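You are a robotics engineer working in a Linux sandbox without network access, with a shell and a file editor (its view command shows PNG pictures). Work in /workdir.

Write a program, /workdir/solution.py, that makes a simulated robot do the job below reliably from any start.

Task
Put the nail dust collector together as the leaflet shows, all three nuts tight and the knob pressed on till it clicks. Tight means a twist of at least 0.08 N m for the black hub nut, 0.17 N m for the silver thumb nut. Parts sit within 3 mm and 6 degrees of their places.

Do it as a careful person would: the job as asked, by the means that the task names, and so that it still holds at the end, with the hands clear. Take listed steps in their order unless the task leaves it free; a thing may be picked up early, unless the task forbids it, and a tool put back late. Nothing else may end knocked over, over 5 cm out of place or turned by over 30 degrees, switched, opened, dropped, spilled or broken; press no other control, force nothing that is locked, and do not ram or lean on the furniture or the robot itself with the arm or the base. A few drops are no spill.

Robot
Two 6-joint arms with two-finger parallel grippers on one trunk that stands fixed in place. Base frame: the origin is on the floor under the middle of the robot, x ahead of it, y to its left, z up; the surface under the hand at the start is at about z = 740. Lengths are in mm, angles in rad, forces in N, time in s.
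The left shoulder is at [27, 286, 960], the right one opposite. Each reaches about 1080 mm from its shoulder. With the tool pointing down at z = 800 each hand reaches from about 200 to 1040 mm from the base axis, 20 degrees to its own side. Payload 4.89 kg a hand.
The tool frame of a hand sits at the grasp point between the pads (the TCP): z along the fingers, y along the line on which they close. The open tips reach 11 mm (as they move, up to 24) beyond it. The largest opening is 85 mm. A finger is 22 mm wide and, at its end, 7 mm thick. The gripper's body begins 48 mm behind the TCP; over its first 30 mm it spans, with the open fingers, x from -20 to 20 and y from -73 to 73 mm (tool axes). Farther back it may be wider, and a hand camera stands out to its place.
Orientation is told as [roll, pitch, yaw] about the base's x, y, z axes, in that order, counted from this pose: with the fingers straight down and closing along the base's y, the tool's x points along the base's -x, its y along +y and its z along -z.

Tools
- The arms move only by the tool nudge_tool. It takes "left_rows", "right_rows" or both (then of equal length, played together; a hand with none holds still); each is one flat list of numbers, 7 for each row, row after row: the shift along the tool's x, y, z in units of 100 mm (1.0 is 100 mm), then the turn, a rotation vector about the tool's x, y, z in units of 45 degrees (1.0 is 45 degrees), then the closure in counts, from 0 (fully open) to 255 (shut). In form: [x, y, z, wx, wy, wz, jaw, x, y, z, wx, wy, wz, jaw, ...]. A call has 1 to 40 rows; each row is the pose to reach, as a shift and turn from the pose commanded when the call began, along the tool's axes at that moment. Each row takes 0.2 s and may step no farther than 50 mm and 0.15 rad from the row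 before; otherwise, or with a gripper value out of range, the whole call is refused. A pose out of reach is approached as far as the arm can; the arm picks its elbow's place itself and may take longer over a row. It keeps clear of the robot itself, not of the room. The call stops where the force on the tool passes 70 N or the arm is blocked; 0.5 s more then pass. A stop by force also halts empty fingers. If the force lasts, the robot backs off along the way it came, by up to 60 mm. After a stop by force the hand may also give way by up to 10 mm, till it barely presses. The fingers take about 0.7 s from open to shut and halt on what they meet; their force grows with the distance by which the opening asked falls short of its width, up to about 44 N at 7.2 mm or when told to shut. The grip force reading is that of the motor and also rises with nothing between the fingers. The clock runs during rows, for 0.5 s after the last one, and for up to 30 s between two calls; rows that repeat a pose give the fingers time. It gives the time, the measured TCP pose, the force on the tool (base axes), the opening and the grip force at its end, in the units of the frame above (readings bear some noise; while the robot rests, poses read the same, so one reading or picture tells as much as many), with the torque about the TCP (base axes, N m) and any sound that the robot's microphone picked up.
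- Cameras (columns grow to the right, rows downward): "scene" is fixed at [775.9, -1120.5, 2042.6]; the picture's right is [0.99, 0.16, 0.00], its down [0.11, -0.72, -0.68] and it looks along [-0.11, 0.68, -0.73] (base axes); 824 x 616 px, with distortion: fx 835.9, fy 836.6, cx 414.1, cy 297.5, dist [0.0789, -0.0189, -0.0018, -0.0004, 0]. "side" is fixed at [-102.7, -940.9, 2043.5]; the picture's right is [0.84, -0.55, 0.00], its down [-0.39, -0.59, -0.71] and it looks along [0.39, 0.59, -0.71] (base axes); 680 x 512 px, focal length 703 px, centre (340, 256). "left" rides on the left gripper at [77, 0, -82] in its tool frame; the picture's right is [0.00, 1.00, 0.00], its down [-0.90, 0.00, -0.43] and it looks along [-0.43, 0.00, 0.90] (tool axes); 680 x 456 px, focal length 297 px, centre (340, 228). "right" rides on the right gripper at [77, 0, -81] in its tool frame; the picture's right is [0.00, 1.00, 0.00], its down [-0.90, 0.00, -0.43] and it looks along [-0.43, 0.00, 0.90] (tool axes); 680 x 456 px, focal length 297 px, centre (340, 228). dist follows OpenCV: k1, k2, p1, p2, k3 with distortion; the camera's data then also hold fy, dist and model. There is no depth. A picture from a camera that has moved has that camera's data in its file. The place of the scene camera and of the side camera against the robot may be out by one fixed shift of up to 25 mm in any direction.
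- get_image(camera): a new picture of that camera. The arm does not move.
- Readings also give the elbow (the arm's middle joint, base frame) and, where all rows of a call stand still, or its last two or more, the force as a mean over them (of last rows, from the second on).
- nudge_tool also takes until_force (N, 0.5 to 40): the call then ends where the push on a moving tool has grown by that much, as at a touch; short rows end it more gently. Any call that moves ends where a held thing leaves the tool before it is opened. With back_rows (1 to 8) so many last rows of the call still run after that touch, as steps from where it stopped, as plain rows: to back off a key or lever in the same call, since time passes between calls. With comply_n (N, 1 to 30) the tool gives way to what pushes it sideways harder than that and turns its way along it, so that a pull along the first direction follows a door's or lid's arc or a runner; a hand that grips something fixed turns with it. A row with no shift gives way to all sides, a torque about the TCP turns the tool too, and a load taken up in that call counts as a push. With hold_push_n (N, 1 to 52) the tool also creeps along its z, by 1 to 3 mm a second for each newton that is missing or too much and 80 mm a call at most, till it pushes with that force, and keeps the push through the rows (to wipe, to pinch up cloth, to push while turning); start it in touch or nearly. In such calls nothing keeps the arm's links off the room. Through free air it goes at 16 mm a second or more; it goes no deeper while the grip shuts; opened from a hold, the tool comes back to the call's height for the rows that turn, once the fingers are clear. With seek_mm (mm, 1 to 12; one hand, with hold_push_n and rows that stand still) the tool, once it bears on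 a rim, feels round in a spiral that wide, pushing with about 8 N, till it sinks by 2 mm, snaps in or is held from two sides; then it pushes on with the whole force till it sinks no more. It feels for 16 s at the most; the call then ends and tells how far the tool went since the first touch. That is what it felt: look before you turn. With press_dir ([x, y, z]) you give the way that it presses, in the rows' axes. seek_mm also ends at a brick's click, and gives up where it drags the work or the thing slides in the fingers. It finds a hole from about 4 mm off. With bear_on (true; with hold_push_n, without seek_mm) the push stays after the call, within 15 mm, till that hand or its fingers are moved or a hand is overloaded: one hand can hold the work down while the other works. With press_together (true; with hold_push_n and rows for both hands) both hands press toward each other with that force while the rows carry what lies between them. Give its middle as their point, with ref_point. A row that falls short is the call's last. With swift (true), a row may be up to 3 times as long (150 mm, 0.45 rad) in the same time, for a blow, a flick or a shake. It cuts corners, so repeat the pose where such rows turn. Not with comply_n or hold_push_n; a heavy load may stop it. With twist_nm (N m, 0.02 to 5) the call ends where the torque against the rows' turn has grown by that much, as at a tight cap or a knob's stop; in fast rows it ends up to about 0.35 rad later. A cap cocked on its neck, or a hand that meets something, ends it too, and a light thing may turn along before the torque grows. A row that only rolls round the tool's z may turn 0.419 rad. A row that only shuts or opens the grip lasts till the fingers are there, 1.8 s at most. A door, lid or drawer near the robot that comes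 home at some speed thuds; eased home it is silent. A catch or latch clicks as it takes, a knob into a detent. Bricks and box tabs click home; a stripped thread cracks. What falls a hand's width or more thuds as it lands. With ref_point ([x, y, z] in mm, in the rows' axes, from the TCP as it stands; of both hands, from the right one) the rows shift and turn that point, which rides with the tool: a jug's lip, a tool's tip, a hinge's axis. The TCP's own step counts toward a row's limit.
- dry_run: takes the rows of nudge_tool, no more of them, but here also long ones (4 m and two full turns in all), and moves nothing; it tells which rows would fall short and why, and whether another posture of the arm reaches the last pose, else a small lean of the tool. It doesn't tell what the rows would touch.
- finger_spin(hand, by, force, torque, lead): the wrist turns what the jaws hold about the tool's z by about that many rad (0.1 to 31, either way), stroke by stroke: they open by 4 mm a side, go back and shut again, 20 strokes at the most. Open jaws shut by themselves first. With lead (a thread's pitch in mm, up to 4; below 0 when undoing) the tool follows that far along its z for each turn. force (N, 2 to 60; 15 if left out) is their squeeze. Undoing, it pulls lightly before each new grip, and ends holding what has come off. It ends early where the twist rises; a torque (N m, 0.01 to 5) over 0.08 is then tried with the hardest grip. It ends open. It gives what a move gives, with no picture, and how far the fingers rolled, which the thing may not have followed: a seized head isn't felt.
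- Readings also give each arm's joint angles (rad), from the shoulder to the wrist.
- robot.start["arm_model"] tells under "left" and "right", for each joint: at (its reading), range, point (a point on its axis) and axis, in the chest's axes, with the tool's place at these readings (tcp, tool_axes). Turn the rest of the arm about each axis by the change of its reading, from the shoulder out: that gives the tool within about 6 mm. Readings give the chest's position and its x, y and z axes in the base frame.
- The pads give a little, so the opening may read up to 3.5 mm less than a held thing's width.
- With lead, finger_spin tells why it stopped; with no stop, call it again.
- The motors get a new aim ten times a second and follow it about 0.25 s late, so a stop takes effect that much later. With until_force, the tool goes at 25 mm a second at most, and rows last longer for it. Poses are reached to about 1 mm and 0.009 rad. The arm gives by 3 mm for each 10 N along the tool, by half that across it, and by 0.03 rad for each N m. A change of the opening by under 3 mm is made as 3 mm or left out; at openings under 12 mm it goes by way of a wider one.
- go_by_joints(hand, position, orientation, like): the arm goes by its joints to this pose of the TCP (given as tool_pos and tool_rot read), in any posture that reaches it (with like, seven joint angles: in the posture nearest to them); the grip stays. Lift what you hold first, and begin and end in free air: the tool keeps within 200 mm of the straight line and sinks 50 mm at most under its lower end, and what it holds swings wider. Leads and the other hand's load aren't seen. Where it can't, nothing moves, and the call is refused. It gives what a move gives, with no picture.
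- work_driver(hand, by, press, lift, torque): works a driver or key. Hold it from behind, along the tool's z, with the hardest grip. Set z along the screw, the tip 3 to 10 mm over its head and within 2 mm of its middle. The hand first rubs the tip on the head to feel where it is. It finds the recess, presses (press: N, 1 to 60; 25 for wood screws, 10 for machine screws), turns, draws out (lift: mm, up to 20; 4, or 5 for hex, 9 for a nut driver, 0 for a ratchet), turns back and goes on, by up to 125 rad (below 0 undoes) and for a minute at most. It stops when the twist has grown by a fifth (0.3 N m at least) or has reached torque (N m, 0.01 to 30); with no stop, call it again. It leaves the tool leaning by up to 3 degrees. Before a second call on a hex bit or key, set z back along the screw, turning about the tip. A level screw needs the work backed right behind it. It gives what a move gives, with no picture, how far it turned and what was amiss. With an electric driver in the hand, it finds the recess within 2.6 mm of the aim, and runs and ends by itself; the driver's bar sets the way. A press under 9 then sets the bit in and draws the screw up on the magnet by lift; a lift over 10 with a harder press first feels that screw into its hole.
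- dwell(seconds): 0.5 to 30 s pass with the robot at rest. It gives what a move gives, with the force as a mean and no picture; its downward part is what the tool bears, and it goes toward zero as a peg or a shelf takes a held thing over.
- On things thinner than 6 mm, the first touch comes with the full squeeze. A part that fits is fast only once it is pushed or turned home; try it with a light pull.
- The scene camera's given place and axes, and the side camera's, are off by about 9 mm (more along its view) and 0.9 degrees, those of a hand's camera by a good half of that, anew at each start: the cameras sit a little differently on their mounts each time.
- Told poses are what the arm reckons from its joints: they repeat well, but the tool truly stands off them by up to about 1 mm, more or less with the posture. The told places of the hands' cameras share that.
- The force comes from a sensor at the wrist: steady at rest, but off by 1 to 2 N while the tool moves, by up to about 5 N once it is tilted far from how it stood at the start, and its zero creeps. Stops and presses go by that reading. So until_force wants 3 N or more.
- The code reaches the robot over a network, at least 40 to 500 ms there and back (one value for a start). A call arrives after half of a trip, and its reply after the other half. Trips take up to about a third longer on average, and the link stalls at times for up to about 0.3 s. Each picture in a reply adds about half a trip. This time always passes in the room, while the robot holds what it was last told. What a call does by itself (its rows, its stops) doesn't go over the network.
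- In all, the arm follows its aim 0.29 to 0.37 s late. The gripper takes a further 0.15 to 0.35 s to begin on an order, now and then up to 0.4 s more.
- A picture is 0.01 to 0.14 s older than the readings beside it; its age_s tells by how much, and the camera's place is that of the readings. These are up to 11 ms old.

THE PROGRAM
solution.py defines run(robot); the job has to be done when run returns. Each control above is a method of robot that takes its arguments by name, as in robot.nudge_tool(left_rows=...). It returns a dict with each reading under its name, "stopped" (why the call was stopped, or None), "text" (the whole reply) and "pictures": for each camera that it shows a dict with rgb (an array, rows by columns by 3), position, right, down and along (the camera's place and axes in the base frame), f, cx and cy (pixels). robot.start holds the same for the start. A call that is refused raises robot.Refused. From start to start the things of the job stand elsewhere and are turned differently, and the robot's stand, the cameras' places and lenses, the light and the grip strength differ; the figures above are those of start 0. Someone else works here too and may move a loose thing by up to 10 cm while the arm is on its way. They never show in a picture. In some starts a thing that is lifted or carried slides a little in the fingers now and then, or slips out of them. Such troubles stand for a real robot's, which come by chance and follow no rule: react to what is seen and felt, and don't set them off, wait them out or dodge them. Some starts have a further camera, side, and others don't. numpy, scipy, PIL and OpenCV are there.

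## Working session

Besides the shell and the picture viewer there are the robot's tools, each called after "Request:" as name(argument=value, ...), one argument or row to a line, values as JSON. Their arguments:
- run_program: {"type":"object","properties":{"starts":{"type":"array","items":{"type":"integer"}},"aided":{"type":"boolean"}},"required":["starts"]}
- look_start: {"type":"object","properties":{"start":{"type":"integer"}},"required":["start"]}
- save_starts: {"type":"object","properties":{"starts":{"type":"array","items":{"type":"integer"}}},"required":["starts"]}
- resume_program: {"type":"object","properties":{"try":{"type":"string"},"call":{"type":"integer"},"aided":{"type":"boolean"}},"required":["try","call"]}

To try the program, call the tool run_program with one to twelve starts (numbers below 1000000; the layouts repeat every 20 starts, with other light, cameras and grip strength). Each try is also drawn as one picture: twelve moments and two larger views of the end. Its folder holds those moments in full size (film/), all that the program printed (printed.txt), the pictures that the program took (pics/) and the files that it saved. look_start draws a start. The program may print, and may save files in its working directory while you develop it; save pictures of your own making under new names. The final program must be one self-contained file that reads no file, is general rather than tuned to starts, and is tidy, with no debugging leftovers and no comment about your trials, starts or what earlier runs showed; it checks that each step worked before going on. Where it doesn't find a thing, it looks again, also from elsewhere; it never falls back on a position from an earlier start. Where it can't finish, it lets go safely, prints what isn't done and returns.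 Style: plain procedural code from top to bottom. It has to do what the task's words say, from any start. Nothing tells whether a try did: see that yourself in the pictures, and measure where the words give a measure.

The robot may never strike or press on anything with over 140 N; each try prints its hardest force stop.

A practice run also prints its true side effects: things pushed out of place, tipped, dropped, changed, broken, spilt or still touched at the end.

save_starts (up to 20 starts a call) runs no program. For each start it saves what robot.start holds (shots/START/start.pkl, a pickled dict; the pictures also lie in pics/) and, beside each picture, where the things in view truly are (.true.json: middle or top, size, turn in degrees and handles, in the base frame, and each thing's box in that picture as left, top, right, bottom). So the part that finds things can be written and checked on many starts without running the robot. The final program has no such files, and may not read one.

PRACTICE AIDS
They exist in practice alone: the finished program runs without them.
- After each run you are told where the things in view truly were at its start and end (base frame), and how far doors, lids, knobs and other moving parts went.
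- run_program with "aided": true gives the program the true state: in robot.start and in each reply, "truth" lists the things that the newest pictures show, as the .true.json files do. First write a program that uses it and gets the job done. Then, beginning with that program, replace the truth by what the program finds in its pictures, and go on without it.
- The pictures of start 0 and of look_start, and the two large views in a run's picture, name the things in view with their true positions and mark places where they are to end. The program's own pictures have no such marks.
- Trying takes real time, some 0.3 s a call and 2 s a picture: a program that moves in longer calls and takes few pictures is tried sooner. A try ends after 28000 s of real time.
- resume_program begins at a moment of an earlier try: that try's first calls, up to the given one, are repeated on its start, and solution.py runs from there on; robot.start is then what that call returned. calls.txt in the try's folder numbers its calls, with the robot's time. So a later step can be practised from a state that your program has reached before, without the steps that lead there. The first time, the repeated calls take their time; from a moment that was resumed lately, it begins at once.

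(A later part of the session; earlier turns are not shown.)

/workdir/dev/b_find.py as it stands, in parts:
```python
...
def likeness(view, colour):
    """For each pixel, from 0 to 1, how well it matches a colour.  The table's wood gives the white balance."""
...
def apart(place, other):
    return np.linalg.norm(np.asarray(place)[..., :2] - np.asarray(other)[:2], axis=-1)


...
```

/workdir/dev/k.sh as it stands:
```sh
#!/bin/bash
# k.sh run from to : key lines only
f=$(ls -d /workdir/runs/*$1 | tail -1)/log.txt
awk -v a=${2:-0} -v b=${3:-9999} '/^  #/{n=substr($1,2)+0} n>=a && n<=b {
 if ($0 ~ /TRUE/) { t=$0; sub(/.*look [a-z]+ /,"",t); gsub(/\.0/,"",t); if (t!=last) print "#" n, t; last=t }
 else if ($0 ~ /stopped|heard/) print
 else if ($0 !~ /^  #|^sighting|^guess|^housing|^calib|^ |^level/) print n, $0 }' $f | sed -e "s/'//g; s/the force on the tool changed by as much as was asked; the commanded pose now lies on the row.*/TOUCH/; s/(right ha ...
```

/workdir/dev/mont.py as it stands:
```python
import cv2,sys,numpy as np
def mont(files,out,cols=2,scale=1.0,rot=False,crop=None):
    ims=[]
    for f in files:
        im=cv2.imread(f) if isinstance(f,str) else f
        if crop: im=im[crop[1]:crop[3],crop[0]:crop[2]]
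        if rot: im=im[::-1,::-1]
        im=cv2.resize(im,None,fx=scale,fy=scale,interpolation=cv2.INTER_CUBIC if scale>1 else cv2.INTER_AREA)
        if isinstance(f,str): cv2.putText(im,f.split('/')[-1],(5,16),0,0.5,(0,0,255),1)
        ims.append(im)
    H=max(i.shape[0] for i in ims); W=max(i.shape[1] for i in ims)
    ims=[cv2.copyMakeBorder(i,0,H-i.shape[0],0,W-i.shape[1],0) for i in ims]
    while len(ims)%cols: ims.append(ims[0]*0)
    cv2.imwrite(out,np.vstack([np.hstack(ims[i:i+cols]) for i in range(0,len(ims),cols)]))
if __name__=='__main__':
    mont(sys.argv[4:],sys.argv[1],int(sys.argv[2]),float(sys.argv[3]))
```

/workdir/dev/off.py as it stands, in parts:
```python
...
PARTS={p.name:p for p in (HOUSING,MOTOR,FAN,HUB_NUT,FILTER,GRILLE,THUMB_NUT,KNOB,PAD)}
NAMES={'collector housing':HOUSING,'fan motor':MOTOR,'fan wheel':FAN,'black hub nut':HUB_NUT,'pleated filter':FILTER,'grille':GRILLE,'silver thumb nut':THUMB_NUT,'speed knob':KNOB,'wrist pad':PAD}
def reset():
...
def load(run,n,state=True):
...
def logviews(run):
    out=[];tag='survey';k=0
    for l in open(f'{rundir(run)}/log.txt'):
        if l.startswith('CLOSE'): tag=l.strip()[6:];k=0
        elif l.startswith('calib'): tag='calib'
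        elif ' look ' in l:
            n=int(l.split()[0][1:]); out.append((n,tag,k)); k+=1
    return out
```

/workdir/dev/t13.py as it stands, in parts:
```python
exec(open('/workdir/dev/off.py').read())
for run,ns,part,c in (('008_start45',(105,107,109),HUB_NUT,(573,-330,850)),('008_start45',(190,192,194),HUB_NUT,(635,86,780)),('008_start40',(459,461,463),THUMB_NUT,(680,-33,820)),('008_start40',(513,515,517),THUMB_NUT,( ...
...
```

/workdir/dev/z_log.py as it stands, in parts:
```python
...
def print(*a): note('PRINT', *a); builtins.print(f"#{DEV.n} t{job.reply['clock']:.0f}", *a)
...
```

```bash
cd /workdir && dev/k.sh 3019 260 360 190 | grep 'held\|taken\|TRUE'; echo; dev/k.sh 3005 220 300 190 | grep -v hunt; echo;  dev/k.sh 3004 154 375 190 | grep -v 'hunt' | cut -c1-150
```

```text
#264 TRUE [700,-436,757] yaw 180 tilt 0
264 taken [0.59 0. 42.64] seen [0.79 -0.17 42.33] px 0.6 [699.07 -435.39 740.89] yaw 179.8 tilt 0.2 0.98
#268 TRUE [701,-19,860] yaw 99 tilt 0
268 held px 4.3 was 0.98 now [0.66 0. 2.] [-0.01 -8.11 -3.71] [700.06 -17.38 844.21] yaw 99.4 tilt 0.5 1.00
#280 TRUE [699,-435,756] yaw 180 tilt 0
#289 TRUE [699,-435,757] yaw 180 tilt 0
289 taken [0.04 0. 43.34] seen [0.87 -0.18 42.69] px 1.9 [697.35 -435.09 741.03] yaw 179.7 tilt 0.7 0.93
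#293 TRUE [701,-19,863] yaw 99 tilt 0
293 held px 0.4 was 0.93 now [-0.12 0.06 0.02] [-0.24 -0.37 -3.24] [700.08 -17.82 846.9] yaw 99.2 tilt 0.7 0.95
#295 TRUE [701,-18,821] yaw 99 tilt 0
295 held px 2.8 was 0.93 now [-0.96 0.05 -0.01] [0.12 15.71 -0.31] [700.56 -18.05 805.62] yaw 99.0 tilt 0.3 1.00
#307 TRUE [699,-435,756] yaw 179 tilt 0
#316 TRUE [699,-435,757] yaw 180 tilt 0
316 taken [0.25 0. 43.34] seen [0.64 -0.1 43.11] px 0.7 [698.78 -435.07 740.79] yaw -0.2 tilt 0.3 0.98
#320 TRUE [700,-18,860] yaw 99 tilt 0
320 held px 4.5 was 0.98 now [0.71 0.04 2.14] [-1.15 -8.04 -3.67] [699.74 -16.5 844.44] yaw -80.8 tilt 0.5 0.98
#332 TRUE [699,-435,756] yaw 180 tilt 0
#341 TRUE [699,-435,757] yaw 180 tilt 0
341 taken [0.12 0. 43.84] seen [0.82 -0.13 43.2] px 1.7 [697.74 -434.95 741.05] yaw -0.1 tilt 0.7 0.98
#345 TRUE [700,-18,863] yaw 99 tilt 0
345 held px 0.3 was 0.98 now [-0.07 0.05 0.02] [-1.85 -1.19 -2.57] [699.68 -16.44 847.52] yaw -80.6 tilt 0.7 0.98
#347 TRUE [701,-18,821] yaw 99 tilt 0
347 held px 5.4 was 0.98 now [-0.33 -0.08 -1.64] [-3.66 50.96 -4.66] [700.31 -17.53 807.61] yaw -80.5 tilt 2.2 0.95

#221 TRUE [683,-20,803] yaw -148 tilt 0
221 confirm [66.39 -97.83 54.22] yaw 0.0 tilt 0.7 0.97
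221 PRINT knob: fitted
221 STEP pad 221
#223 TRUE [733,-165,764] yaw -90 tilt 0
227 three views [732.99 -166.03 747.67] yaw 90.1 tilt 1.5 0.91
227 grip: blocked 0 (min 0) lift 0.0 in-hand pitch 0.00 [733.13 -166.28 791.31] yaw -89.8 tilt 180.0 1.57
233 taken [-0.15 0. 43.44] seen [0.77 -0.04 43.41] px 2.4 [733.94 -165.47 748.18] yaw 90.3 tilt 0.4 0.98
235 DROP 10 of 11
237 PRINT pad: it slipped out of the fingers
#242 TRUE [607,-10,810] yaw -14 tilt 0
250 three views [607.99 -12.08 794.07] yaw 166.4 tilt 3.8 0.92
254 five views [607.87 -11.98 793.9] yaw 166.5 tilt 3.6 0.85
254 grip: blocked 0 (min 0) lift 0.0 in-hand pitch 0.00 [608.43 -9.37 836.8] yaw -13.5 tilt 176.4 0.24
#259 TRUE [608,-10,811] yaw -13 tilt 0
259 taken [0.62 0. 43.12] seen [0.74 0.21 42.83] px 0.8 [607.87 -11.89 794.43] yaw 166.8 tilt 3.7 0.94
261 DROP 1 of 1
263 PRINT pad: it slipped out of the fingers
#268 TRUE [594,-2,807] yaw -9 tilt 11
272 three views [594.5 -6.95 790.79] yaw 171.5 tilt 13.3 0.68
276 five views [594.48 -6.08 790.33] yaw 171.6 tilt 10.3 0.70
276 grip: blocked 0 (min 0) lift 0.0 in-hand pitch 0.00 [595.48 1.54 832.62] yaw -8.4 tilt 169.7 0.15
281 taken [0.03 -0. 43.55] seen [0.03 -0.13 42.83] px 1.1 [594.29 -5.89 791.1] yaw 171.5 tilt 10.3 0.93
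#285 TRUE [594,-3,864] yaw -11 tilt 1
285 held px 1.9 was 0.93 now [0.73 0.08 0.27] [-5.17 0.56 -0.8] [593.48 -3.52 847.32] yaw 169.1 tilt 0.4 0.87
#287 TRUE [594,-4,822] yaw -12 tilt 1
287 held px 0.2 was 0.93 now [-0.03 -0.08 0.11] [1.5 -1.47 -0.45] [594.41 -4.39 806.15] yaw 168.6 tilt 0.2 0.95
 #289 t508.9 r 5r until_force=5 p[594.6 -4. 830.4] y-11 e[-0. 0.3 3.5] F[-0.1,-0.1,2.0] Mz0.03 g38.8/36.4 stopped in row 5 : TOUCH
289 try 0.0 0.0 left -0.5 of 6.0 F [-0.4 0.1 2.2] [-24.31 -97.9 46.49] yaw 179.8 tilt 0.2 0.00
#294 TRUE [594,-3,803] yaw -11 tilt 0
296 confirm [-24.56 -96.61 46.16] yaw -0.4 tilt 4.5 0.88
296 PRINT pad: fitted
296 PRINT The dust collector is put together.
297 PRINT real 1672 cpu 39

#154 TRUE [617,104,803] yaw -178 tilt 0
154 confirm [66.58 -97.92 54.98] yaw 0.0 tilt 0.6 0.92
154 PRINT knob: fitted
154 STEP pad 154
#157 TRUE [871,-75,763] yaw -113 tilt 9
161 three views [866.43 -74.86 745.18] yaw 66.5 tilt 11.3 0.90
165 five views [866.5 -74.66 745.29] yaw 66.4 tilt 11.3 0.87
165 grip: blocked 0 (min 0) lift 0.0 in-hand pitch 0.00 [874.83 -75.74 787.45] yaw 66.4 tilt 168.7 1001.16
167 PRINT pad: a pose is out of reach
176 three views [866.62 -75.15 745.47] yaw 66.6 tilt 9.9 0.91
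180 five views [866.8 -74.76 745.32] yaw 66.5 tilt 10.2 0.91
180 grip: blocked 0 (min 0) lift 0.0 in-hand pitch 0.15 [873.41 -77.69 787.58] yaw -113.5 tilt 168.9 31.98
185 taken [-4.38 0. 43.12] seen [-4.46 0.35 41.93] px 2.4 [866.76 -74.84 746.14] yaw 66.4 tilt 10.0 0.86
187 DROP 7 of 25
189 PRINT pad: it slipped out of the fingers
#195 TRUE [781,-12,770] yaw 3 tilt 5
203 three views [779.21 -11.11 753.16] yaw 2.7 tilt 5.4 0.83
207 five views [779.01 -11.33 753.41] yaw 2.8 tilt 5.2 0.81
207 grip: blocked 3 (min 1) lift 0.0 in-hand pitch 0.00 [782.87 -11.68 796.22] yaw 2.8 tilt 174.8 6.05
212 taken [-0.04 0. 43.22] seen [0.14 0.3 42.38] px 1.5 [778.85 -10.94 754.16] yaw 2.7 tilt 4.6 0.92
214 DROP 11 of 11
216 PRINT pad: it slipped out of the fingers
#221 TRUE [635,193,803] yaw 79 tilt 0
229 three views [630.92 197.16 789.55] yaw 78.8 tilt 20.0 0.82
233 five views [630.8 196.08 789.35] yaw 78.6 tilt 19.3 0.69
233 grip: blocked 0 (min 0) lift 0.0 in-hand pitch 0.00 [644.75 193.58 829.93] yaw 78.6 tilt 160.7 1.37
238 PRINT pad: the fingers shut to 42.2 mm
#243 TRUE [636,193,803] yaw 79 tilt 0
251 three views [645.88 190.61 788.7] yaw 78.8 tilt 31.0 0.78
255 five views [645.8 190.53 788.77] yaw 78.7 tilt 31.4 0.76
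255 grip: blocked 5 (min 5) lift 0.0 in-hand pitch 0.00 [623.81 194.81 825.45] yaw 78.7 tilt 148.6 11.37
 #258 t468.0 l 7r until_force=5 p[623.8 194.7 827.9] y79 e[0. -0.1 2.4] F[-0.3,-0.1,-1.6] Mz0.03 g51.3/0.1 stopped in row 7 : TOUCH
260 PRINT pad: the fingers shut to 23.5 mm
#265 TRUE [643,192,803] yaw 78 tilt 0
269 three views [654.84 190.43 791.12] yaw 78.2 tilt 49.2 0.71
273 five views [637.99 195.29 787.54] yaw 78.5 tilt 25.0 0.72
273 grip: blocked 0 (min 0) lift 0.0 in-hand pitch 0.00 [655.77 191.46 826.49] yaw 78.5 tilt 155.0 1.37
277 PRINT pad: the fingers shut to 20.4 mm
#282 TRUE [642,192,803] yaw 79 tilt 0
290 three views [653.44 190.61 788.97] yaw 78.2 tilt 34.8 0.71
294 five views [654.27 190.62 790.53] yaw 78.5 tilt 38.6 0.70
294 grip: blocked 0 (min 0) lift 0.0 in-hand pitch 0.67 [637.77 194.03 827.61] yaw -11.7 tilt 180.0 0.54
 #297 t540.9 l 7r until_force=5 p[637.8 194. 840.9] y-12 e[0.1 -0. 13.2] F[-0.1,-0.2,0.0] Mz0.03 g52.0/0.2 stopped in row 6 : TOUCH
297 PRINT pad: the fingers met something on their way to the pad
346 three views [698.57 275.7 736.69] yaw -0.0 tilt 33.6 0.79
350 five views [698.65 275.98 736.58] yaw -0.1 tilt 35.0 0.79
350 grip: blocked 40 (min 40) lift 0.0 in-hand pitch 0.96 [698.64 265.94 773.74] yaw 90.0 tilt 160.1 82.40
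 #354 t643.4 l 18r until_force=5 p[698.8 266.6 812.9] y90 e[0.2 0.6 39.1] F[0.1,1.6,1.1] Mz0.01 g52.0/0.1 stopped in row 12 : TOUCH
354 PRINT pad: the fingers met something on their way to the pad
369 three views [693.59 257.38 735.82] yaw -0.1 tilt 42.8 0.82
373 five views [693.44 256.61 737.88] yaw -0.2 tilt 47.5 0.69
373 grip: blocked 10 (min 10) lift 0.0 in-hand pitch 0.00 [693.4 288.28 766.94] yaw 90.1 tilt 132.5 22.40
374 PRINT Traceback (most recent call last):
374 TimeoutError: dev time cap
374 
374 PRINT real 1999 cpu 57
```

```bash
cd /workdir && dev/k.sh 2004 40 80 170; echo; dev/k.sh 2016 130 345 150 | grep -v 'hunt\|taken\|held'; echo; dev/k.sh 3018 24 320 150 | grep -v 'hunt\|taken\|held'
```

```text
#40 TRUE [838,395,758] yaw -90 tilt 0
40 taken [-0.07 0. 34.06] seen [-0.27 0.36 32.65] px 3.2 [837.96 394.51 749.52] yaw 89.9 tilt 0.2 0.78
42 DROP 8 of 11
44 PRINT filter: it slipped out of the fingers
#49 TRUE [875,188,777] yaw -90 tilt 24
53 hunt [864.88 185.83 776.08] 0.73 free 0.46 [872.53 187.45 768.02] yaw 89.7 tilt 24.4 0.78
57 three views [870.96 187.46 768.56] yaw 89.7 tilt 24.5 0.78
61 five views [870.94 187.56 768.33] yaw 89.6 tilt 24.5 0.76
61 grip: blocked 58 (min 46) lift 0.0 in-hand pitch 0.00 [885.3 187.52 799.86] yaw -0.3 tilt 155.5 1116.01
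63 PRINT filter: a pose is out of reach
72 hunt [880.94 187.56 764.08] 0.84 free 0.54 [870.9 187.43 768.42] yaw 89.7 tilt 24.5 0.79
72 three views [870.87 187.43 768.44] yaw 89.7 tilt 24.4 0.78
76 five views [871.09 187.43 768.1] yaw 89.6 tilt 24.5 0.77
76 grip: blocked 58 (min 46) lift 0.0 in-hand pitch 0.00 [885.43 187.39 799.64] yaw 179.7 tilt 155.5 1119.14
78 PRINT filter: a pose is out of reach

#130 TRUE [618,-137,755] yaw -85 tilt 0 TRUE [690,-206,747] yaw 166 tilt 0
132 DROP 12 of 18
134 PRINT thumb nut: it slipped out of the fingers
#140 TRUE [618,-137,755] yaw -85 tilt 0 TRUE [649,114,824] yaw 96 tilt 0
148 three views [647.02 114.17 817.27] yaw 0.5 tilt 2.8 0.79
152 five views [647.28 114.14 816.83] yaw 0.5 tilt 1.9 0.79
152 grip: blocked 0 (min 0) lift 0.0 in-hand pitch 0.00 [647.77 114.34 845.49] yaw 0.5 tilt 180.0 0.01
159 DROP 2 of 5
161 PRINT thumb nut: it slipped out of the fingers
#166 TRUE [618,-137,755] yaw -85 tilt 0 TRUE [641,186,824] yaw 101 tilt 0
174 three views [640.48 185.72 816.91] yaw -45.1 tilt 0.2 0.77
178 five views [639.99 185.62 816.88] yaw 134.9 tilt 1.4 0.81
178 grip: blocked 0 (min 0) lift 0.0 in-hand pitch 0.00 [640.48 185.8 845.11] yaw -0.1 tilt 180.0 0.00
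 #181 t334.1 l 4r until_force=5 p[640.6 185.9 848.7] y-0 e[0.1 0.1 3.6] F[-0.3,0.2,0.6] Mz0.01 g37.2/0.4 stopped in row 4 : TOUCH
186 DROP 1 of 2
188 PRINT thumb nut: it slipped out of the fingers
#193 TRUE [618,-137,755] yaw -85 tilt 0 TRUE [614,217,824] yaw -126 tilt 0
201 three views [679.66 155.16 802.52] yaw 89.8 tilt 66.8 0.68
206 five views [681.32 159.74 800.68] yaw 89.7 tilt 66.1 0.63
206 grip: blocked 35 (min 35) lift 0.0 in-hand pitch -0.48 [701.49 156.73 819.2] yaw -8.5 tilt 141.4 71.12
 #209 t385.5 l 9r until_force=5 p[702. 156.8 836.4] y-8 e[0.5 0.1 17.2] F[-0.7,-0.2,0.3] Mz-0.03 g37.2/0.1 stopped in row 8 : TOUCH
209 PRINT thumb nut: the fingers met something on their way to the thumb nut
222 three views [612.32 217.26 817.05] yaw -90.1 tilt 1.7 0.79
226 five views [612.37 217.27 816.84] yaw -135.3 tilt 1.9 0.79
226 grip: blocked 0 (min 0) lift 0.0 in-hand pitch 0.00 [612.73 217.32 845.31] yaw -0.3 tilt 180.0 0.00
#235 TRUE [618,-137,755] yaw -85 tilt 0 TRUE [633,233,853] yaw -125 tilt 0
 #237 t433.4 l 4r until_force=5 p[633.8 231.6 851.4] y0 e[0.7 -0.2 3.9] F[-0.7,-0.1,0.8] Mz0.03 g24.8/51.8 stopped in row 4 : TOUCH
237 try 0.0 0.0 left -0.1 of 5.0 F [-0.4 -0.4 0.4] [78.62 -0.65 82.89] yaw 144.5 tilt 0.2 0.00
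237 no screwing
#242 TRUE [618,-137,755] yaw -85 tilt 0 TRUE [634,232,830] yaw -126 tilt 0
244 confirm [77.45 -0.51 83.07] yaw -0.0 tilt 0.9 0.83
244 PRINT thumb nut: fitted
244 STEP thumb nut 244
251 three views [618.94 -136.35 747.18] yaw -89.9 tilt 1.0 0.62
255 five views [618.51 -136.63 747.66] yaw -135.1 tilt 0.8 0.57
261 three views [841.4 -27.68 753.82] yaw 85.4 tilt 81.6 0.47
265 five views [843.26 -19.22 744.76] yaw 95.0 tilt 75.1 0.39
275 three views [857.21 -22.98 743.46] yaw 95.3 tilt 98.5 0.46
279 five views [835.71 -21.02 740.57] yaw 90.0 tilt 76.5 0.43
287 three views [551.66 -15.37 758.67] yaw 90.0 tilt 73.0 0.47
291 five views [551.63 -15.44 758.45] yaw 90.0 tilt 72.4 0.45
300 three views [840.02 368.04 742.75] yaw 95.3 tilt 77.7 0.48
304 five views [840.67 360.01 741.44] yaw 95.1 tilt 75.5 0.45
316 three views [675.11 129.21 802.08] yaw 89.6 tilt 65.8 0.70
321 five views [674.81 129.14 802.79] yaw 89.6 tilt 66.0 0.62
321 grip: blocked 40 (min 40) lift 0.0 in-hand pitch -0.48 [694.96 126.02 821.33] yaw -8.8 tilt 141.4 81.12
 #324 t594.5 l 8r until_force=5 p[695. 126. 837.6] y-9 e[0. -0. 16.3] F[-0.1,-0.2,0.7] Mz-0.02 g37.2/0.0 stopped in row 7 : TOUCH
324 PRINT thumb nut: the fingers met something on their way to the thumb nut
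337 three views [670.74 104.99 802.51] yaw 67.4 tilt 68.7 0.65
342 five views [670.63 104.93 802.7] yaw 67.6 tilt 68.3 0.59

#24 TRUE [734,-1,784] yaw -81 tilt 0
24 STEP knob 24
#26 TRUE [627,-350,753] yaw 119 tilt 23
30 three views [627.27 -346.98 744.97] yaw -0.1 tilt 20.7 0.86
34 five views [627.27 -346.87 745.01] yaw -0.2 tilt 22.5 0.87
34 grip: blocked 0 (min 0) lift 0.0 in-hand pitch -0.39 [627.41 -351.28 773.33] yaw -88.2 tilt 180.0 1.74
38 PRINT knob: the fingers shut to 0.0 mm
#43 TRUE [584,-380,748] yaw 152 tilt 0
51 three views [584.25 -380.13 739.31] yaw -90.1 tilt 0.6 0.86
51 grip: blocked 0 (min 0) lift 0.0 in-hand pitch 0.00 [584.33 -380.01 769.3] yaw -0.1 tilt 180.0 0.00
#56 TRUE [584,-380,749] yaw 152 tilt 0
58 DROP 7 of 13
60 PRINT knob: it slipped out of the fingers
#65 TRUE [641,-190,770] yaw 159 tilt 0
73 three views [641.34 -190.77 761.84] yaw -135.2 tilt 1.0 0.96
77 five views [641.3 -190.82 761.86] yaw -135.2 tilt 1.2 0.95
77 grip: blocked 0 (min 0) lift 0.0 in-hand pitch 0.00 [641.46 -190.59 791.1] yaw 89.8 tilt 180.0 1.57
#83 TRUE [641,-190,771] yaw 160 tilt 0
85 DROP 5 of 11
 #86 t150.6 r 8r p[665.5 -109. 874.9] y31 e[-0.4 0.4 -0.] F[-0.4,0.3,1.1] Mz-0.03 g37.6/0.0 heard: thud
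87 PRINT knob: it slipped out of the fingers
#92 TRUE [663,-124,754] yaw 121 tilt 34
100 three views [664.27 -129.64 748.06] yaw -167.1 tilt 35.8 0.85
104 five views [664.42 -129.32 747.57] yaw 167.1 tilt 34.0 0.85
104 grip: blocked 0 (min 0) lift 0.0 in-hand pitch 0.59 [664.48 -122.88 774.8] yaw -90.6 tilt 180.0 1.88
 #114 t201.2 r 24r until_force=4 p[595.5 -99.8 766.5] y-0 e[0. 0.2 10.4] F[-1.1,3.8,1.3] Mz0.34 g26.0/44.7 stopped in row 24 : TOUCH
#119 TRUE [585,-100,748] yaw -153 tilt 0
123 three views [585.73 -100.32 739.95] yaw 0.0 tilt 1.3 0.89
123 grip: blocked 0 (min 0) lift 0.0 in-hand pitch 0.00 [585.97 -100.34 769.3] yaw 0.0 tilt 180.0 0.00
#128 TRUE [585,-100,749] yaw -154 tilt 0
#132 TRUE [674,-79,854] yaw -144 tilt 0
#134 TRUE [675,-78,824] yaw -144 tilt 0
 #136 t233.8 r 5r until_force=5 p[676.1 -78.1 824.5] y9 e[-0.1 0.3 4.3] F[0.5,0.0,1.4] Mz0.01 g26.0/44.7 stopped in row 5 : TOUCH
136 try 0.0 0.0 left 0.3 of 8.0 F [0.2 -0.3 0.7] [66.05 -98.07 55.3] yaw 89.9 tilt 0.2 0.00
 #140 t239.4 r 4r until_force=4 p[676.3 -77.9 836.7] y9 e[-0. 0.5 5.2] F[0.0,0.4,0.4] Mz0.01 g0.0/36.0 stopped in row 4 : TOUCH
 #146 t244.7 r 1r p[676.2 -78.1 835.1] y9 e[1.2 0.9 13.4] F[-2.5,-2.2,28.8] Mz0.01 g0.0/35.1 heard: snap
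#152 TRUE [675,-78,803] yaw -144 tilt 0
154 confirm [66.6 -97.78 54.12] yaw 0.0 tilt 0.6 0.97
154 PRINT knob: fitted
154 STEP pad 154
#156 TRUE [833,-215,764] yaw -90 tilt 0
160 three views [832.77 -215.45 748.07] yaw 89.7 tilt 1.8 0.95
160 grip: blocked 4 (min 4) lift 0.0 in-hand pitch 0.00 [832.73 -216.97 791.09] yaw 89.7 tilt 180.0 9.57
#165 TRUE [832,-215,765] yaw -90 tilt 0
167 DROP 6 of 23
169 PRINT pad: it slipped out of the fingers
#174 TRUE [756,-126,764] yaw -168 tilt 15
178 three views [756.65 -131.96 747.87] yaw 12.9 tilt 16.2 0.76
183 five views [756.64 -131.87 747.98] yaw 12.9 tilt 16.1 0.80
183 grip: blocked 47 (min 47) lift 0.0 in-hand pitch 0.00 [756.38 -119.98 789.29] yaw 12.9 tilt 163.9 94.23
 #186 t315.1 r 15r until_force=5 p[756.5 -120.4 821.2] y13 e[0.1 -0.5 31.9] F[1.4,-1.2,0.9] Mz-0.09 g51.3/0.1 stopped in row 11 : TOUCH
186 PRINT pad: the fingers met something on their way to the pad
195 three views [756.63 -132.18 747.99] yaw 13.0 tilt 17.0 0.73
200 five views [756.67 -132.02 748.02] yaw 13.0 tilt 16.7 0.79
200 grip: blocked 50 (min 48) lift 0.0 in-hand pitch 0.00 [756.33 -119.66 789.18] yaw 13.0 tilt 163.3 125.23
 #203 t347.9 r 15r until_force=5 p[756.6 -119.8 822.2] y13 e[0.3 -0.2 33.] F[0.9,-1.3,1.1] Mz-0.06 g51.3/0.1 stopped in row 10 : TOUCH
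203 PRINT pad: the fingers met something on their way to the pad
212 three views [756.72 -132.18 748.06] yaw 13.0 tilt 17.1 0.73
217 five views [756.74 -131.98 748.04] yaw 13.0 tilt 16.7 0.77
217 grip: blocked 50 (min 49) lift 0.0 in-hand pitch 0.00 [756.32 -119.6 789.2] yaw 13.0 tilt 163.3 150.23
 #220 t380.4 r 15r until_force=5 p[757.1 -119.5 821.9] y13 e[0.8 0.1 32.7] F[1.3,-1.2,2.0] Mz-0.08 g50.8/0.1 stopped in row 11 : TOUCH
220 PRINT pad: the fingers met something on their way to the pad
229 three views [756.76 -132.34 748.19] yaw 13.0 tilt 17.5 0.76
234 five views [756.76 -131.96 748.01] yaw 13.0 tilt 16.4 0.80
234 grip: blocked 48 (min 46) lift 0.0 in-hand pitch 0.00 [756.48 -119.84 789.25] yaw 13.0 tilt 163.6 171.23
 #237 t411.0 r 15r until_force=5 p[756.7 -119.7 822.8] y13 e[0.2 0.1 33.5] F[0.8,-0.2,0.3] Mz-0.06 g51.9/0.1 stopped in row 10 : TOUCH
237 PRINT pad: the fingers met something on their way to the pad
252 three views [756.15 -131.22 748.93] yaw 12.8 tilt 15.1 0.74
257 five views [756.44 -130.7 747.8] yaw 12.7 tilt 12.9 0.59
265 three views [756.69 -131.92 747.66] yaw 12.9 tilt 15.7 0.66
270 five views [756.7 -131.96 747.94] yaw 13.0 tilt 16.2 0.80
278 three views [756.71 -131.89 747.92] yaw 12.9 tilt 15.5 0.94
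283 five views [756.66 -131.74 747.99] yaw 13.0 tilt 15.4 0.85
301 three views [764.88 -156.94 749.54] yaw -69.6 tilt 30.4 0.29
305 five views [761.21 -158.72 739.52] yaw -58.0 tilt 19.4 0.26
 #313 t550.0 l 7r p[548.9 568.1 1001.2] y-0 e[-11.1 -31.9 1.1] F[-0.3,-0.8,-0.6] Mz-0.04 g85.1/0.0 the left forearm leant on something,up to 54 N stop
PRINT pad: stopped in row 7 : the arm was blocked (forearm on something outside)
```

```bash
cd /workdir && grep -h '#313 ' runs/009_start3018/log.txt | cut -c1-400; grep -n 'elbow' runs/009_start3018/calls.txt | head -3; sed -n 312,315p runs/009_start3018/calls.txt | cut -c1-300; cat > dev/cases.py <<'E'
# builds the list of looks at fallen parts, with the truth
exec(open('/workdir/dev/off.py').read())
out=[]
for d in sorted(glob.glob('/workdir/runs/0*_start*')):
    if int(os.path.basename(d)[:3])<9 or not os.path.exists(d+'/log.txt'): continue
    part=None;armed=False;looks=[];L=open(d+'/log.txt').read().split('\n')
    for i,l in enumerate(L):
        if l.startswith('STEP'): part=' '.join(l.split()[1:-1])
        if l.startswith('PRINT') and 'slipped' in l:
            ns=[];
            for m in L[i+1:]:
                if ' look ' in m: ns.append(int(m.split()[0][1:]))
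                if m.startswith(('PRINT','grip')) or len(ns)>=7: break
            if len(ns)<3: continue
            P=[pickle.load(open(f'{d}/v{n:03d}.pkl','rb')) for n in ns]; last=P[0]['job']['left_at']
            tr=[t for p in P for t in (p['truth'] or []) if NAMES.get(t['name']) is PARTS[part]]
            if not tr: print('no truth',d,ns); continue
            if part=='thumb nut':
                n0=max(int(m.split()[0][1:]) for m in L[:i] if ' look ' in m); before=[t['centre'] for t in pickle.load(open(f'{d}/v{n0:03d}.pkl','rb'))['truth'] if t['name']=='silver thumb nut']
                tr=[t for t in tr if all(np.linalg.norm(np.subtract(t['centre'],b))>3 for b in before)] or tr
            t=min(tr,key=lambda t:apart(t['centre'],last[:3,3]))
            out.append(dict(run=os.path.basename(d),ns=ns,part=part,last=last,centre=np.array(t['centre']),yaw=t['yaw'],tilt=t['tilt']))
            print(len(out)-1,out[-1]['run'],ns,part,last[:3,3].round(),t['centre'],t['yaw'],t['tilt'])
pickle.dump(out,open('/workdir/dev/cases.pkl','wb'))
E
python3 dev/cases.py
```

```text
  #313 t550.0 l 7r p[ 548.9  568.1 1001.2] y-0 e[-11.1 -31.9   1.1] F[-0.3, -0.8, -0.6] Mz-0.04 g85.1/0.0 the left forearm leant on something, up to 54 N stops so far: 1 stopped in row 7 (left hand): the arm was blocked (forearm on something outside); the commanded pose is now the measured one
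312 546.9 s get_image
313 550.0 s nudge_tool
314 551.4 s nudge_tool
315 554.5 s nudge_tool
0 009_start1005 [45, 47, 49, 51, 53, 55, 57] motor [602.  26. 846.] [577.0, -3.0, 811.0] -90.0 10
1 009_start1005 [71, 73, 75, 77, 79, 81, 83] motor [593.  21. 845.] [582.0, -6.0, 814.0] -66.0 0
2 009_start1005 [125, 127, 129, 131, 133, 138, 140] fan [636.  86. 847.] [637.0, 86.0, 770.0] -13.0 0
3 009_start1005 [186, 188, 190, 192, 194, 196, 198] hub nut [636.  86. 846.] [648.0, 134.0, 774.0] 51.0 170
4 009_start1007 [45, 47, 49, 51, 53] motor [624.   3. 844.] [598.0, -28.0, 768.0] -61.0 0
5 009_start1007 [67, 69, 71, 73, 75] motor [643.  26. 844.] [616.0, -7.0, 768.0] -61.0 0
6 009_start1007 [115, 117, 119, 121, 123, 125, 127] fan [762. 172. 845.] [756.0, 136.0, 802.0] -38.0 43
7 009_start1007 [183, 185, 187, 189, 191, 193, 195] fan [763. 171. 846.] [771.0, 155.0, 782.0] 175.0 36
8 009_start1007 [271, 273, 275, 277, 279, 281, 283] hub nut [754. 149. 845.] [741.0, 105.0, 800.0] 110.0 0
9 009_start1007 [297, 299, 301, 303, 305, 313, 315] hub nut [763. 172. 846.] [763.0, 173.0, 791.0] 102.0 0
10 009_start1008 [44, 46, 48, 50, 52, 54, 56] motor [648. -38. 847.] [659.0, -64.0, 764.0] 169.0 12
11 009_start1008 [70, 72, 74, 76, 78, 80, 82] motor [651. -22. 846.] [651.0, -96.0, 761.0] -162.0 123
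12 009_start1011 [44, 46, 48, 50, 52, 54, 56] motor [595. -22. 846.] [572.0, -88.0, 758.0] 88.0 104
13 009_start2001 [49, 51, 53, 55, 57] filter [819. 288. 845.] [838.0, 353.0, 758.0] -96.0 0
14 009_start2001 [124, 126, 128, 130, 132, 134, 136] grille [703. 155. 845.] [675.0, 217.0, 793.0] -59.0 23
15 009_start2002 [49, 51, 53, 55, 57, 59, 61] filter [646.  79. 846.] [683.0, 163.0, 804.0] -21.0 0
16 009_start2002 [125, 127, 129, 131, 133, 138, 140] grille [645.  79. 846.] [646.0, 79.0, 823.0] -17.0 0
17 009_start2002 [161, 163, 165, 167, 169] thumb nut [ 714. -184.  845.] [714.0, -218.0, 755.0] 176.0 0
18 009_start2002 [184, 186, 188, 190, 192, 200, 202] thumb nut [721.  56. 846.] [721.0, 57.0, 830.0] 172.0 0
19 009_start2002 [224, 226, 228, 230, 232, 234, 236] thumb nut [570. 102. 846.] [579.0, 82.0, 830.0] 20.0 90
20 009_start2004 [49, 51, 53, 55, 57, 59, 61] filter [725. 150. 846.] [875.0, 188.0, 777.0] -90.0 24
21 009_start2016 [49, 51, 53, 55, 57] filter [683. 286. 845.] [707.0, 348.0, 758.0] -94.0 0
22 009_start2016 [99, 101, 103, 105, 107, 112, 114] grille [621. 155. 846.] [622.0, 155.0, 823.0] -99.0 0
23 009_start2016 [140, 142, 144, 146, 148, 150, 152] thumb nut [643. 160. 846.] [649.0, 114.0, 824.0] 96.0 0
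24 009_start2016 [166, 168, 170, 172, 174, 176, 178] thumb nut [633. 233. 846.] [641.0, 186.0, 824.0] 101.0 0
25 009_start2016 [193, 195, 197, 199, 201, 203, 206] thumb nut [633. 232. 846.] [614.0, 217.0, 824.0] -126.0 0
26 009_start3004 [44, 46, 48, 50, 52, 54, 56] knob [623. -50. 845.] [672.0, -165.0, 756.0] 17.0 180
27 009_start3004 [113, 115, 117, 119, 121, 123, 125] knob [615. 104. 846.] [618.0, 84.0, 802.0] 149.0 0
28 009_start3004 [195, 197, 199, 201, 203, 205, 207] pad [775.  29. 845.] [781.0, -12.0, 770.0] 3.0 5
29 009_start3004 [221, 223, 225, 227, 229, 231, 233] pad [635. 193. 846.] [635.0, 193.0, 803.0] 79.0 0
30 009_start3005 [68, 70, 72, 74, 76, 78, 80] knob [663. -91. 846.] [664.0, -64.0, 748.0] 168.0 180
31 009_start3005 [160, 162, 164, 166, 168, 170, 172] knob [549. -41. 845.] [394.0, -52.0, 753.0] 151.0 90
32 009_start3005 [242, 244, 246, 248, 250, 252, 254] pad [594.  -5. 846.] [607.0, -10.0, 810.0] -14.0 0
33 009_start3005 [268, 270, 272, 274, 276] pad [594.  -5. 846.] [594.0, -2.0, 807.0] -9.0 11
34 009_start3018 [65, 67, 69, 71, 73, 75, 77] knob [ 654. -148.  846.] [641.0, -190.0, 770.0] 159.0 0
35 009_start3018 [92, 94, 96, 98, 100, 102, 104] knob [ 666. -109.  845.] [663.0, -124.0, 754.0] 121.0 34
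36 009_start3018 [174, 176, 178, 180, 183] pad [ 765. -128.  844.] [756.0, -126.0, 764.0] -168.0 15
37 009_start3019 [68, 70, 72, 74, 76, 78, 80] knob [686.  72. 847.] [681.0, 42.0, 802.0] -99.0 0
38 009_start3019 [94, 96, 98, 100, 102, 104, 106] knob [686.  72. 846.] [701.0, -12.0, 800.0] -20.0 90
39 009_start3019 [180, 182, 184, 186, 188, 190, 192] pad [700. -18. 846.] [720.0, -64.0, 810.0] -83.0 0
40 009_start3019 [206, 208, 210, 212, 214] pad [700. -19. 846.] [699.0, -19.0, 803.0] -81.0 0
```

```bash
cd /workdir && python3 - <<'E'
import cv2,glob,numpy as np
ims=[cv2.imread(f) for f in ('shots/18/pics/000_scene.png','shots/4/pics/000_scene.png')]
cv2.imwrite('dev/m1.png',np.hstack(ims))
E
```

```text
(no output)
```

View /workdir/dev/m1.png

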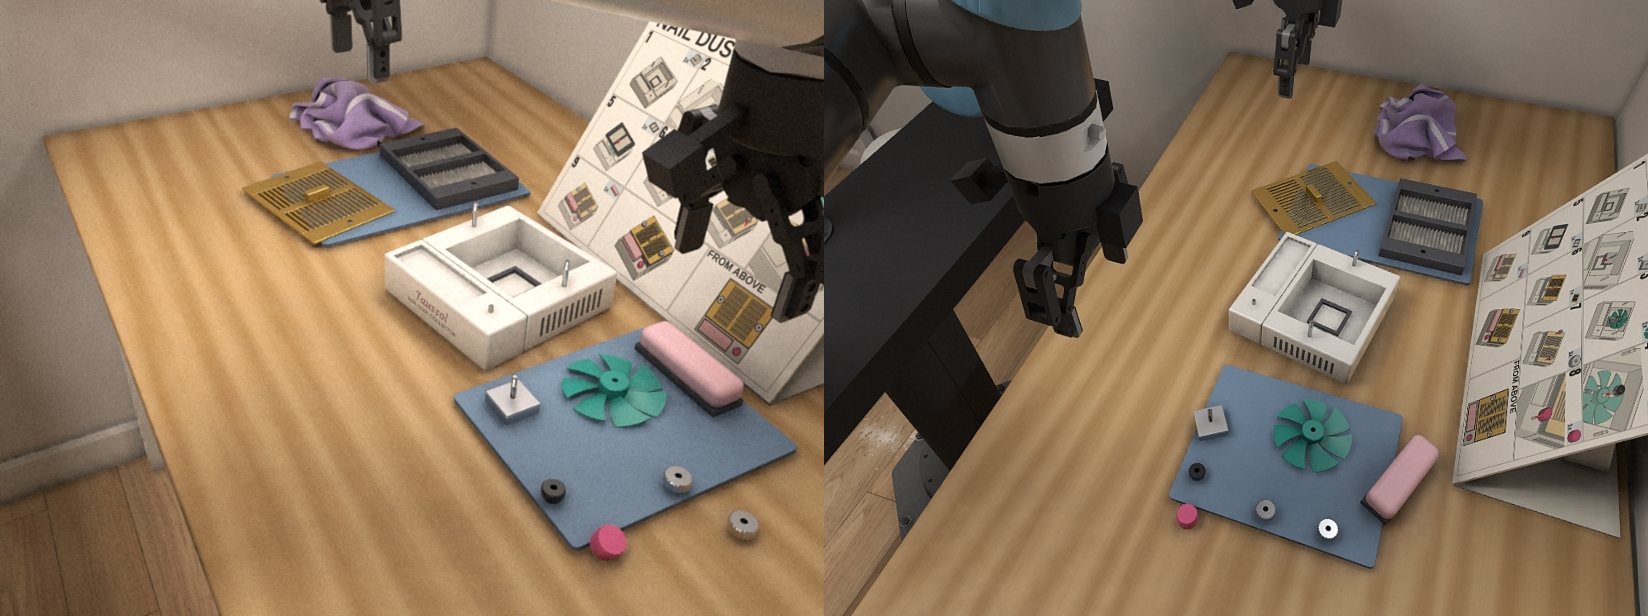

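```bash
cd /workdir && ls runs/009_start3018/film | head -20; grep -h '#31[0-6] \|#36[3-7] ' runs/009_start3018/log.txt | cut -c1-130; grep -l 'p\[ *5[56][0-9.]* *\(59\|60\)[0-9.]* ' runs/009*/log.txt; python3 - <<'E'
import cv2,glob,numpy as np,pickle
d=pickle.load(open('shots/18/start.pkl','rb')); print(d['arm_model']['left']['point'], d['arm_model']['left']['axis'], d['arm_model']['left']['at'])
fs=[f for f in sorted(glob.glob('shots/*/pics/000_side.png'))]; print(fs)
ims=[cv2.imread(f) for f in fs[:6]]; ims=[cv2.resize(i,(600,452)) for i in ims]
cv2.imwrite('dev/m1.png',np.vstack([np.hstack(ims[:3]),np.hstack(ims[3:6])]))
E
```

```text
00_0s.png
01_26s.png
02_69s.png
03_93s.png
04_119s.png
05_168s.png
06_214s.png
07_299s.png
08_369s.png
09_459s.png
10_636s.png
11_680s.png
  #310 t545.0 r 6r p[ 450.3 -520.   949.6] y-0 e[ 0.3 -0.  -0.5] F[1.5, 0.9, 0.3] Mz0.01 g84.7/0.1
  #311 t546.8 l 6r p[439.7 399.7 999.8] y-0 e[-0.3 -0.3 -0.3] F[0.2, -0.2, 0.2] Mz-0.02 g85.1/0.1
  #312 look left TRUE [756.0, -126.0, 764.0] yaw -168.0 tilt 15
  #313 t550.0 l 7r p[ 548.9  568.1 1001.2] y-0 e[-11.1 -31.9   1.1] F[-0.3, -0.8, -0.6] Mz-0.04 g85.1/0.0 the left forearm leant o
  #314 t551.4 l 4r p[449.9 519.4 950.2] y-0 e[-0.1 -0.6  0.1] F[0.1, -0.1, -0.1] Mz0.01 g85.1/0.0 stops so far: 1
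  #315 t554.5 r 12r p[ 713.2 -131.5  898.5] y-0 e[ 1.   0.4 -1.6] F[1.2, 0.4, -0.4] Mz-0.01 g84.7/0.0 stops so far: 1
  #316 look right TRUE [756.0, -126.0, 764.0] yaw -168.0 tilt 15
  #363 t642.3 l 6r p[ 440.3  400.8 1000.4] y-0 e[0.3 0.8 0.3] F[-0.2, -1.2, -0.5] Mz-0.05 g85.1/0.3 stops so far: 1
  #364 look left TRUE [756.0, -126.0, 764.0] yaw -168.0 tilt 15
  #365 t645.3 l 7r p[ 547.7  567.8 1000.5] y-0 e[-12.3 -32.2   0.4] F[-1.4, -1.0, 0.4] Mz-0.04 g85.1/0.1 the left forearm leant on
  #366 t646.8 l 4r p[450.  519.1 950.1] y0 e[-0.  -0.9 -0. ] F[0.1, -0.9, 0.0] Mz0.0 g85.1/0.0 hardest press of base, trunk or arm
  #367 t649.9 r 12r p[ 712.1 -131.2  899.4] y-0 e[-0.1  0.7 -0.7] F[0.3, 0.2, 0.9] Mz0.01 g84.7/0.1 hardest press of base, trunk o
runs/009_start1005/log.txt
runs/009_start1011/log.txt
runs/009_start2001/log.txt
runs/009_start2004/log.txt
runs/009_start3004/log.txt
[[60.0, 420.0, 0.0], [19.1, 288.2, 0.0], [19.1, 288.2, 0.0], [192.8, 371.4, 400.8], [555.2, 258.9, 302.3], [517.5, 137.6, 302.3], [612.9, 108.0, 202.2]] [[0.0, 0.0, -1.0], [0.2965, 0.955, 0.0], [0.0, 0.0, 0.0], [0.2965, 0.955, 0.0], [-0.2965, -0.955, 0.0], [0.955, -0.2965, -0.001], [0.0012, 0.0003, 1.0]] [0.30107, 0.33877, 0.0, 1.48597, 1.82387, 1.5701, 0.30089]
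['shots/0/pics/000_side.png', 'shots/1/pics/000_side.png', 'shots/10/pics/000_side.png', 'shots/11/pics/000_side.png', 'shots/12/pics/000_side.png', 'shots/13/pics/000_side.png', 'shots/14/pics/000_side.png', 'shots/15/pics/000_side.png', 'shots/16/pics/000_side.png', 'shots/17/pics/000_side.png', 'shots/18/pics/000_side.png', 'shots/19/pics/000_side.png', 'shots/2/pics/000_side.png', 'shots/20/pics/000_side.png', 'shots/21/pics/000_side.png', 'shots/22/pics/000_side.png', 'shots/23/pics/000_side.png', 'shots/24/pics/000_side.png', 'shots/25/pics/000_side.png', 'shots/26/pics/000_side.png', 'shots/27/pics/000_side.png', 'shots/28/pics/000_side.png', 'shots/29/pics/000_side.png', 'shots/3/pics/000_side.png', 'shots/30/pics/000_side.png', 'shots/31/pics/000_side.png', 'shots/32/pics/000_side.png', 'shots/33/pics/000_side.png', 'shots/34/pics/000_side.png', 'shots/35/pics/000_side.png', 'shots/36/pics/000_side.png', 'shots/37/pics/000_side.png', 'shots/38/pics/000_side.png', 'shots/39/pics/000_side.png', 'shots/4/pics/000_side.png', 'shots/5/pics/000_side.png', 'shots/6/pics/000_side.png', 'shots/7/pics/000_side.png', 'shots/8/pics/000_side.png', 'shots/9/pics/000_side.png']
```

View /workdir/runs/009_start3018/film.png

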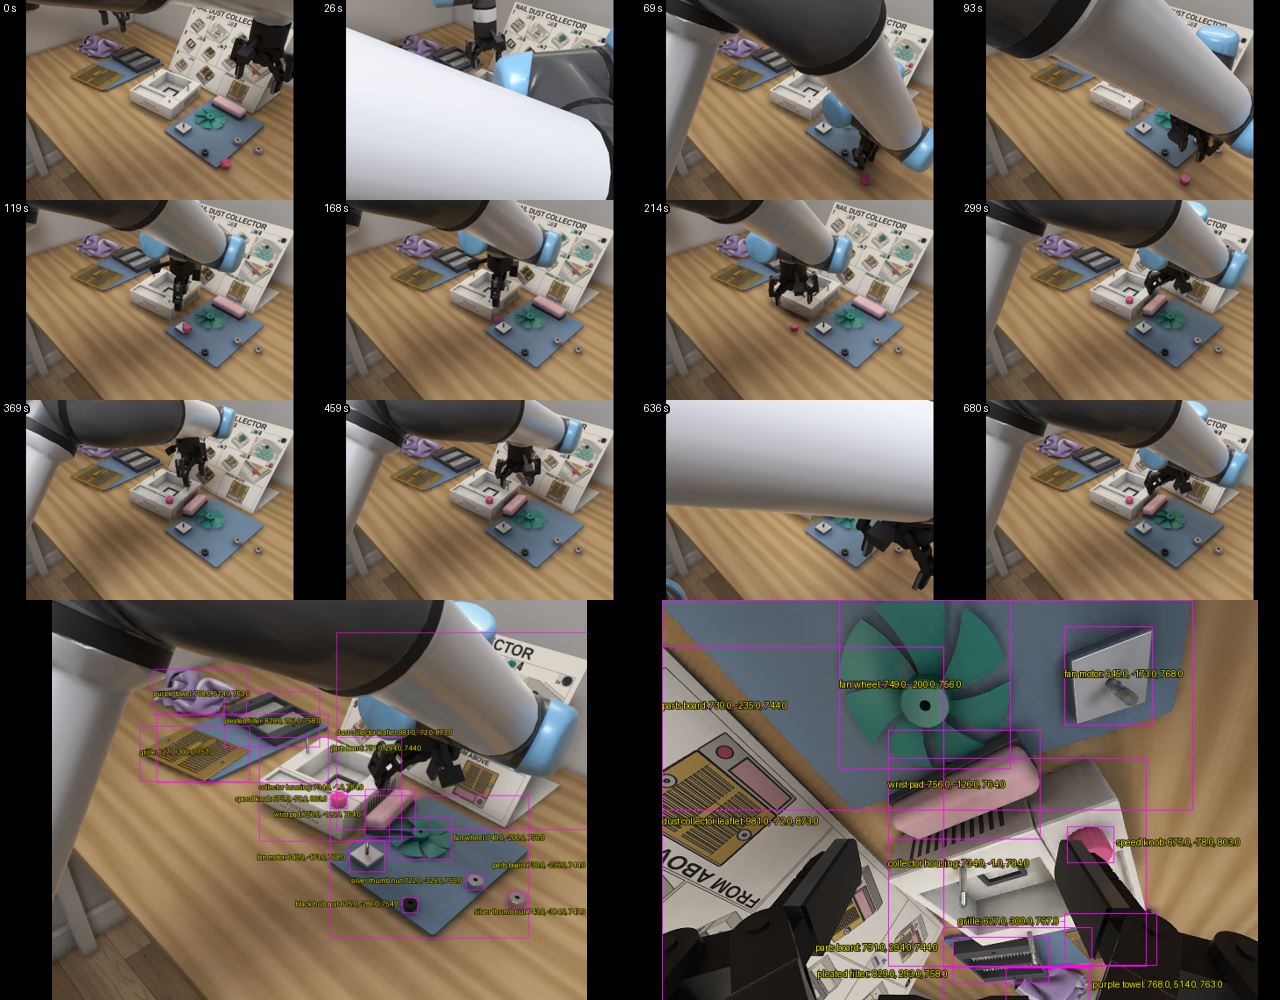

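```bash
cd /workdir && cat > dev/t14.py <<'E'
exec(open('/workdir/dev/off.py').read())
C=pickle.load(open('dev/cases.pkl','rb')); ims=[]
for i in map(int,sys.argv[1:]):
    c=C[i]; part=PARTS[c['part']]
    for n in c['ns'][:2]:
        v=load(c['run'],n); L=likeness(v,part.colour)
        ims+= [cv2.resize(v.raw[::-1,::-1,::-1].copy(),None,fx=.6,fy=.6), cv2.resize(cv2.cvtColor((L[::-1,::-1]*255).astype(np.uint8),cv2.COLOR_GRAY2BGR),None,fx=.6,fy=.6)]
mont(ims,'dev/m1.png',4,1)
E
python3 dev/t14.py 6 14 20 29 36
```

```text
(no output)
```

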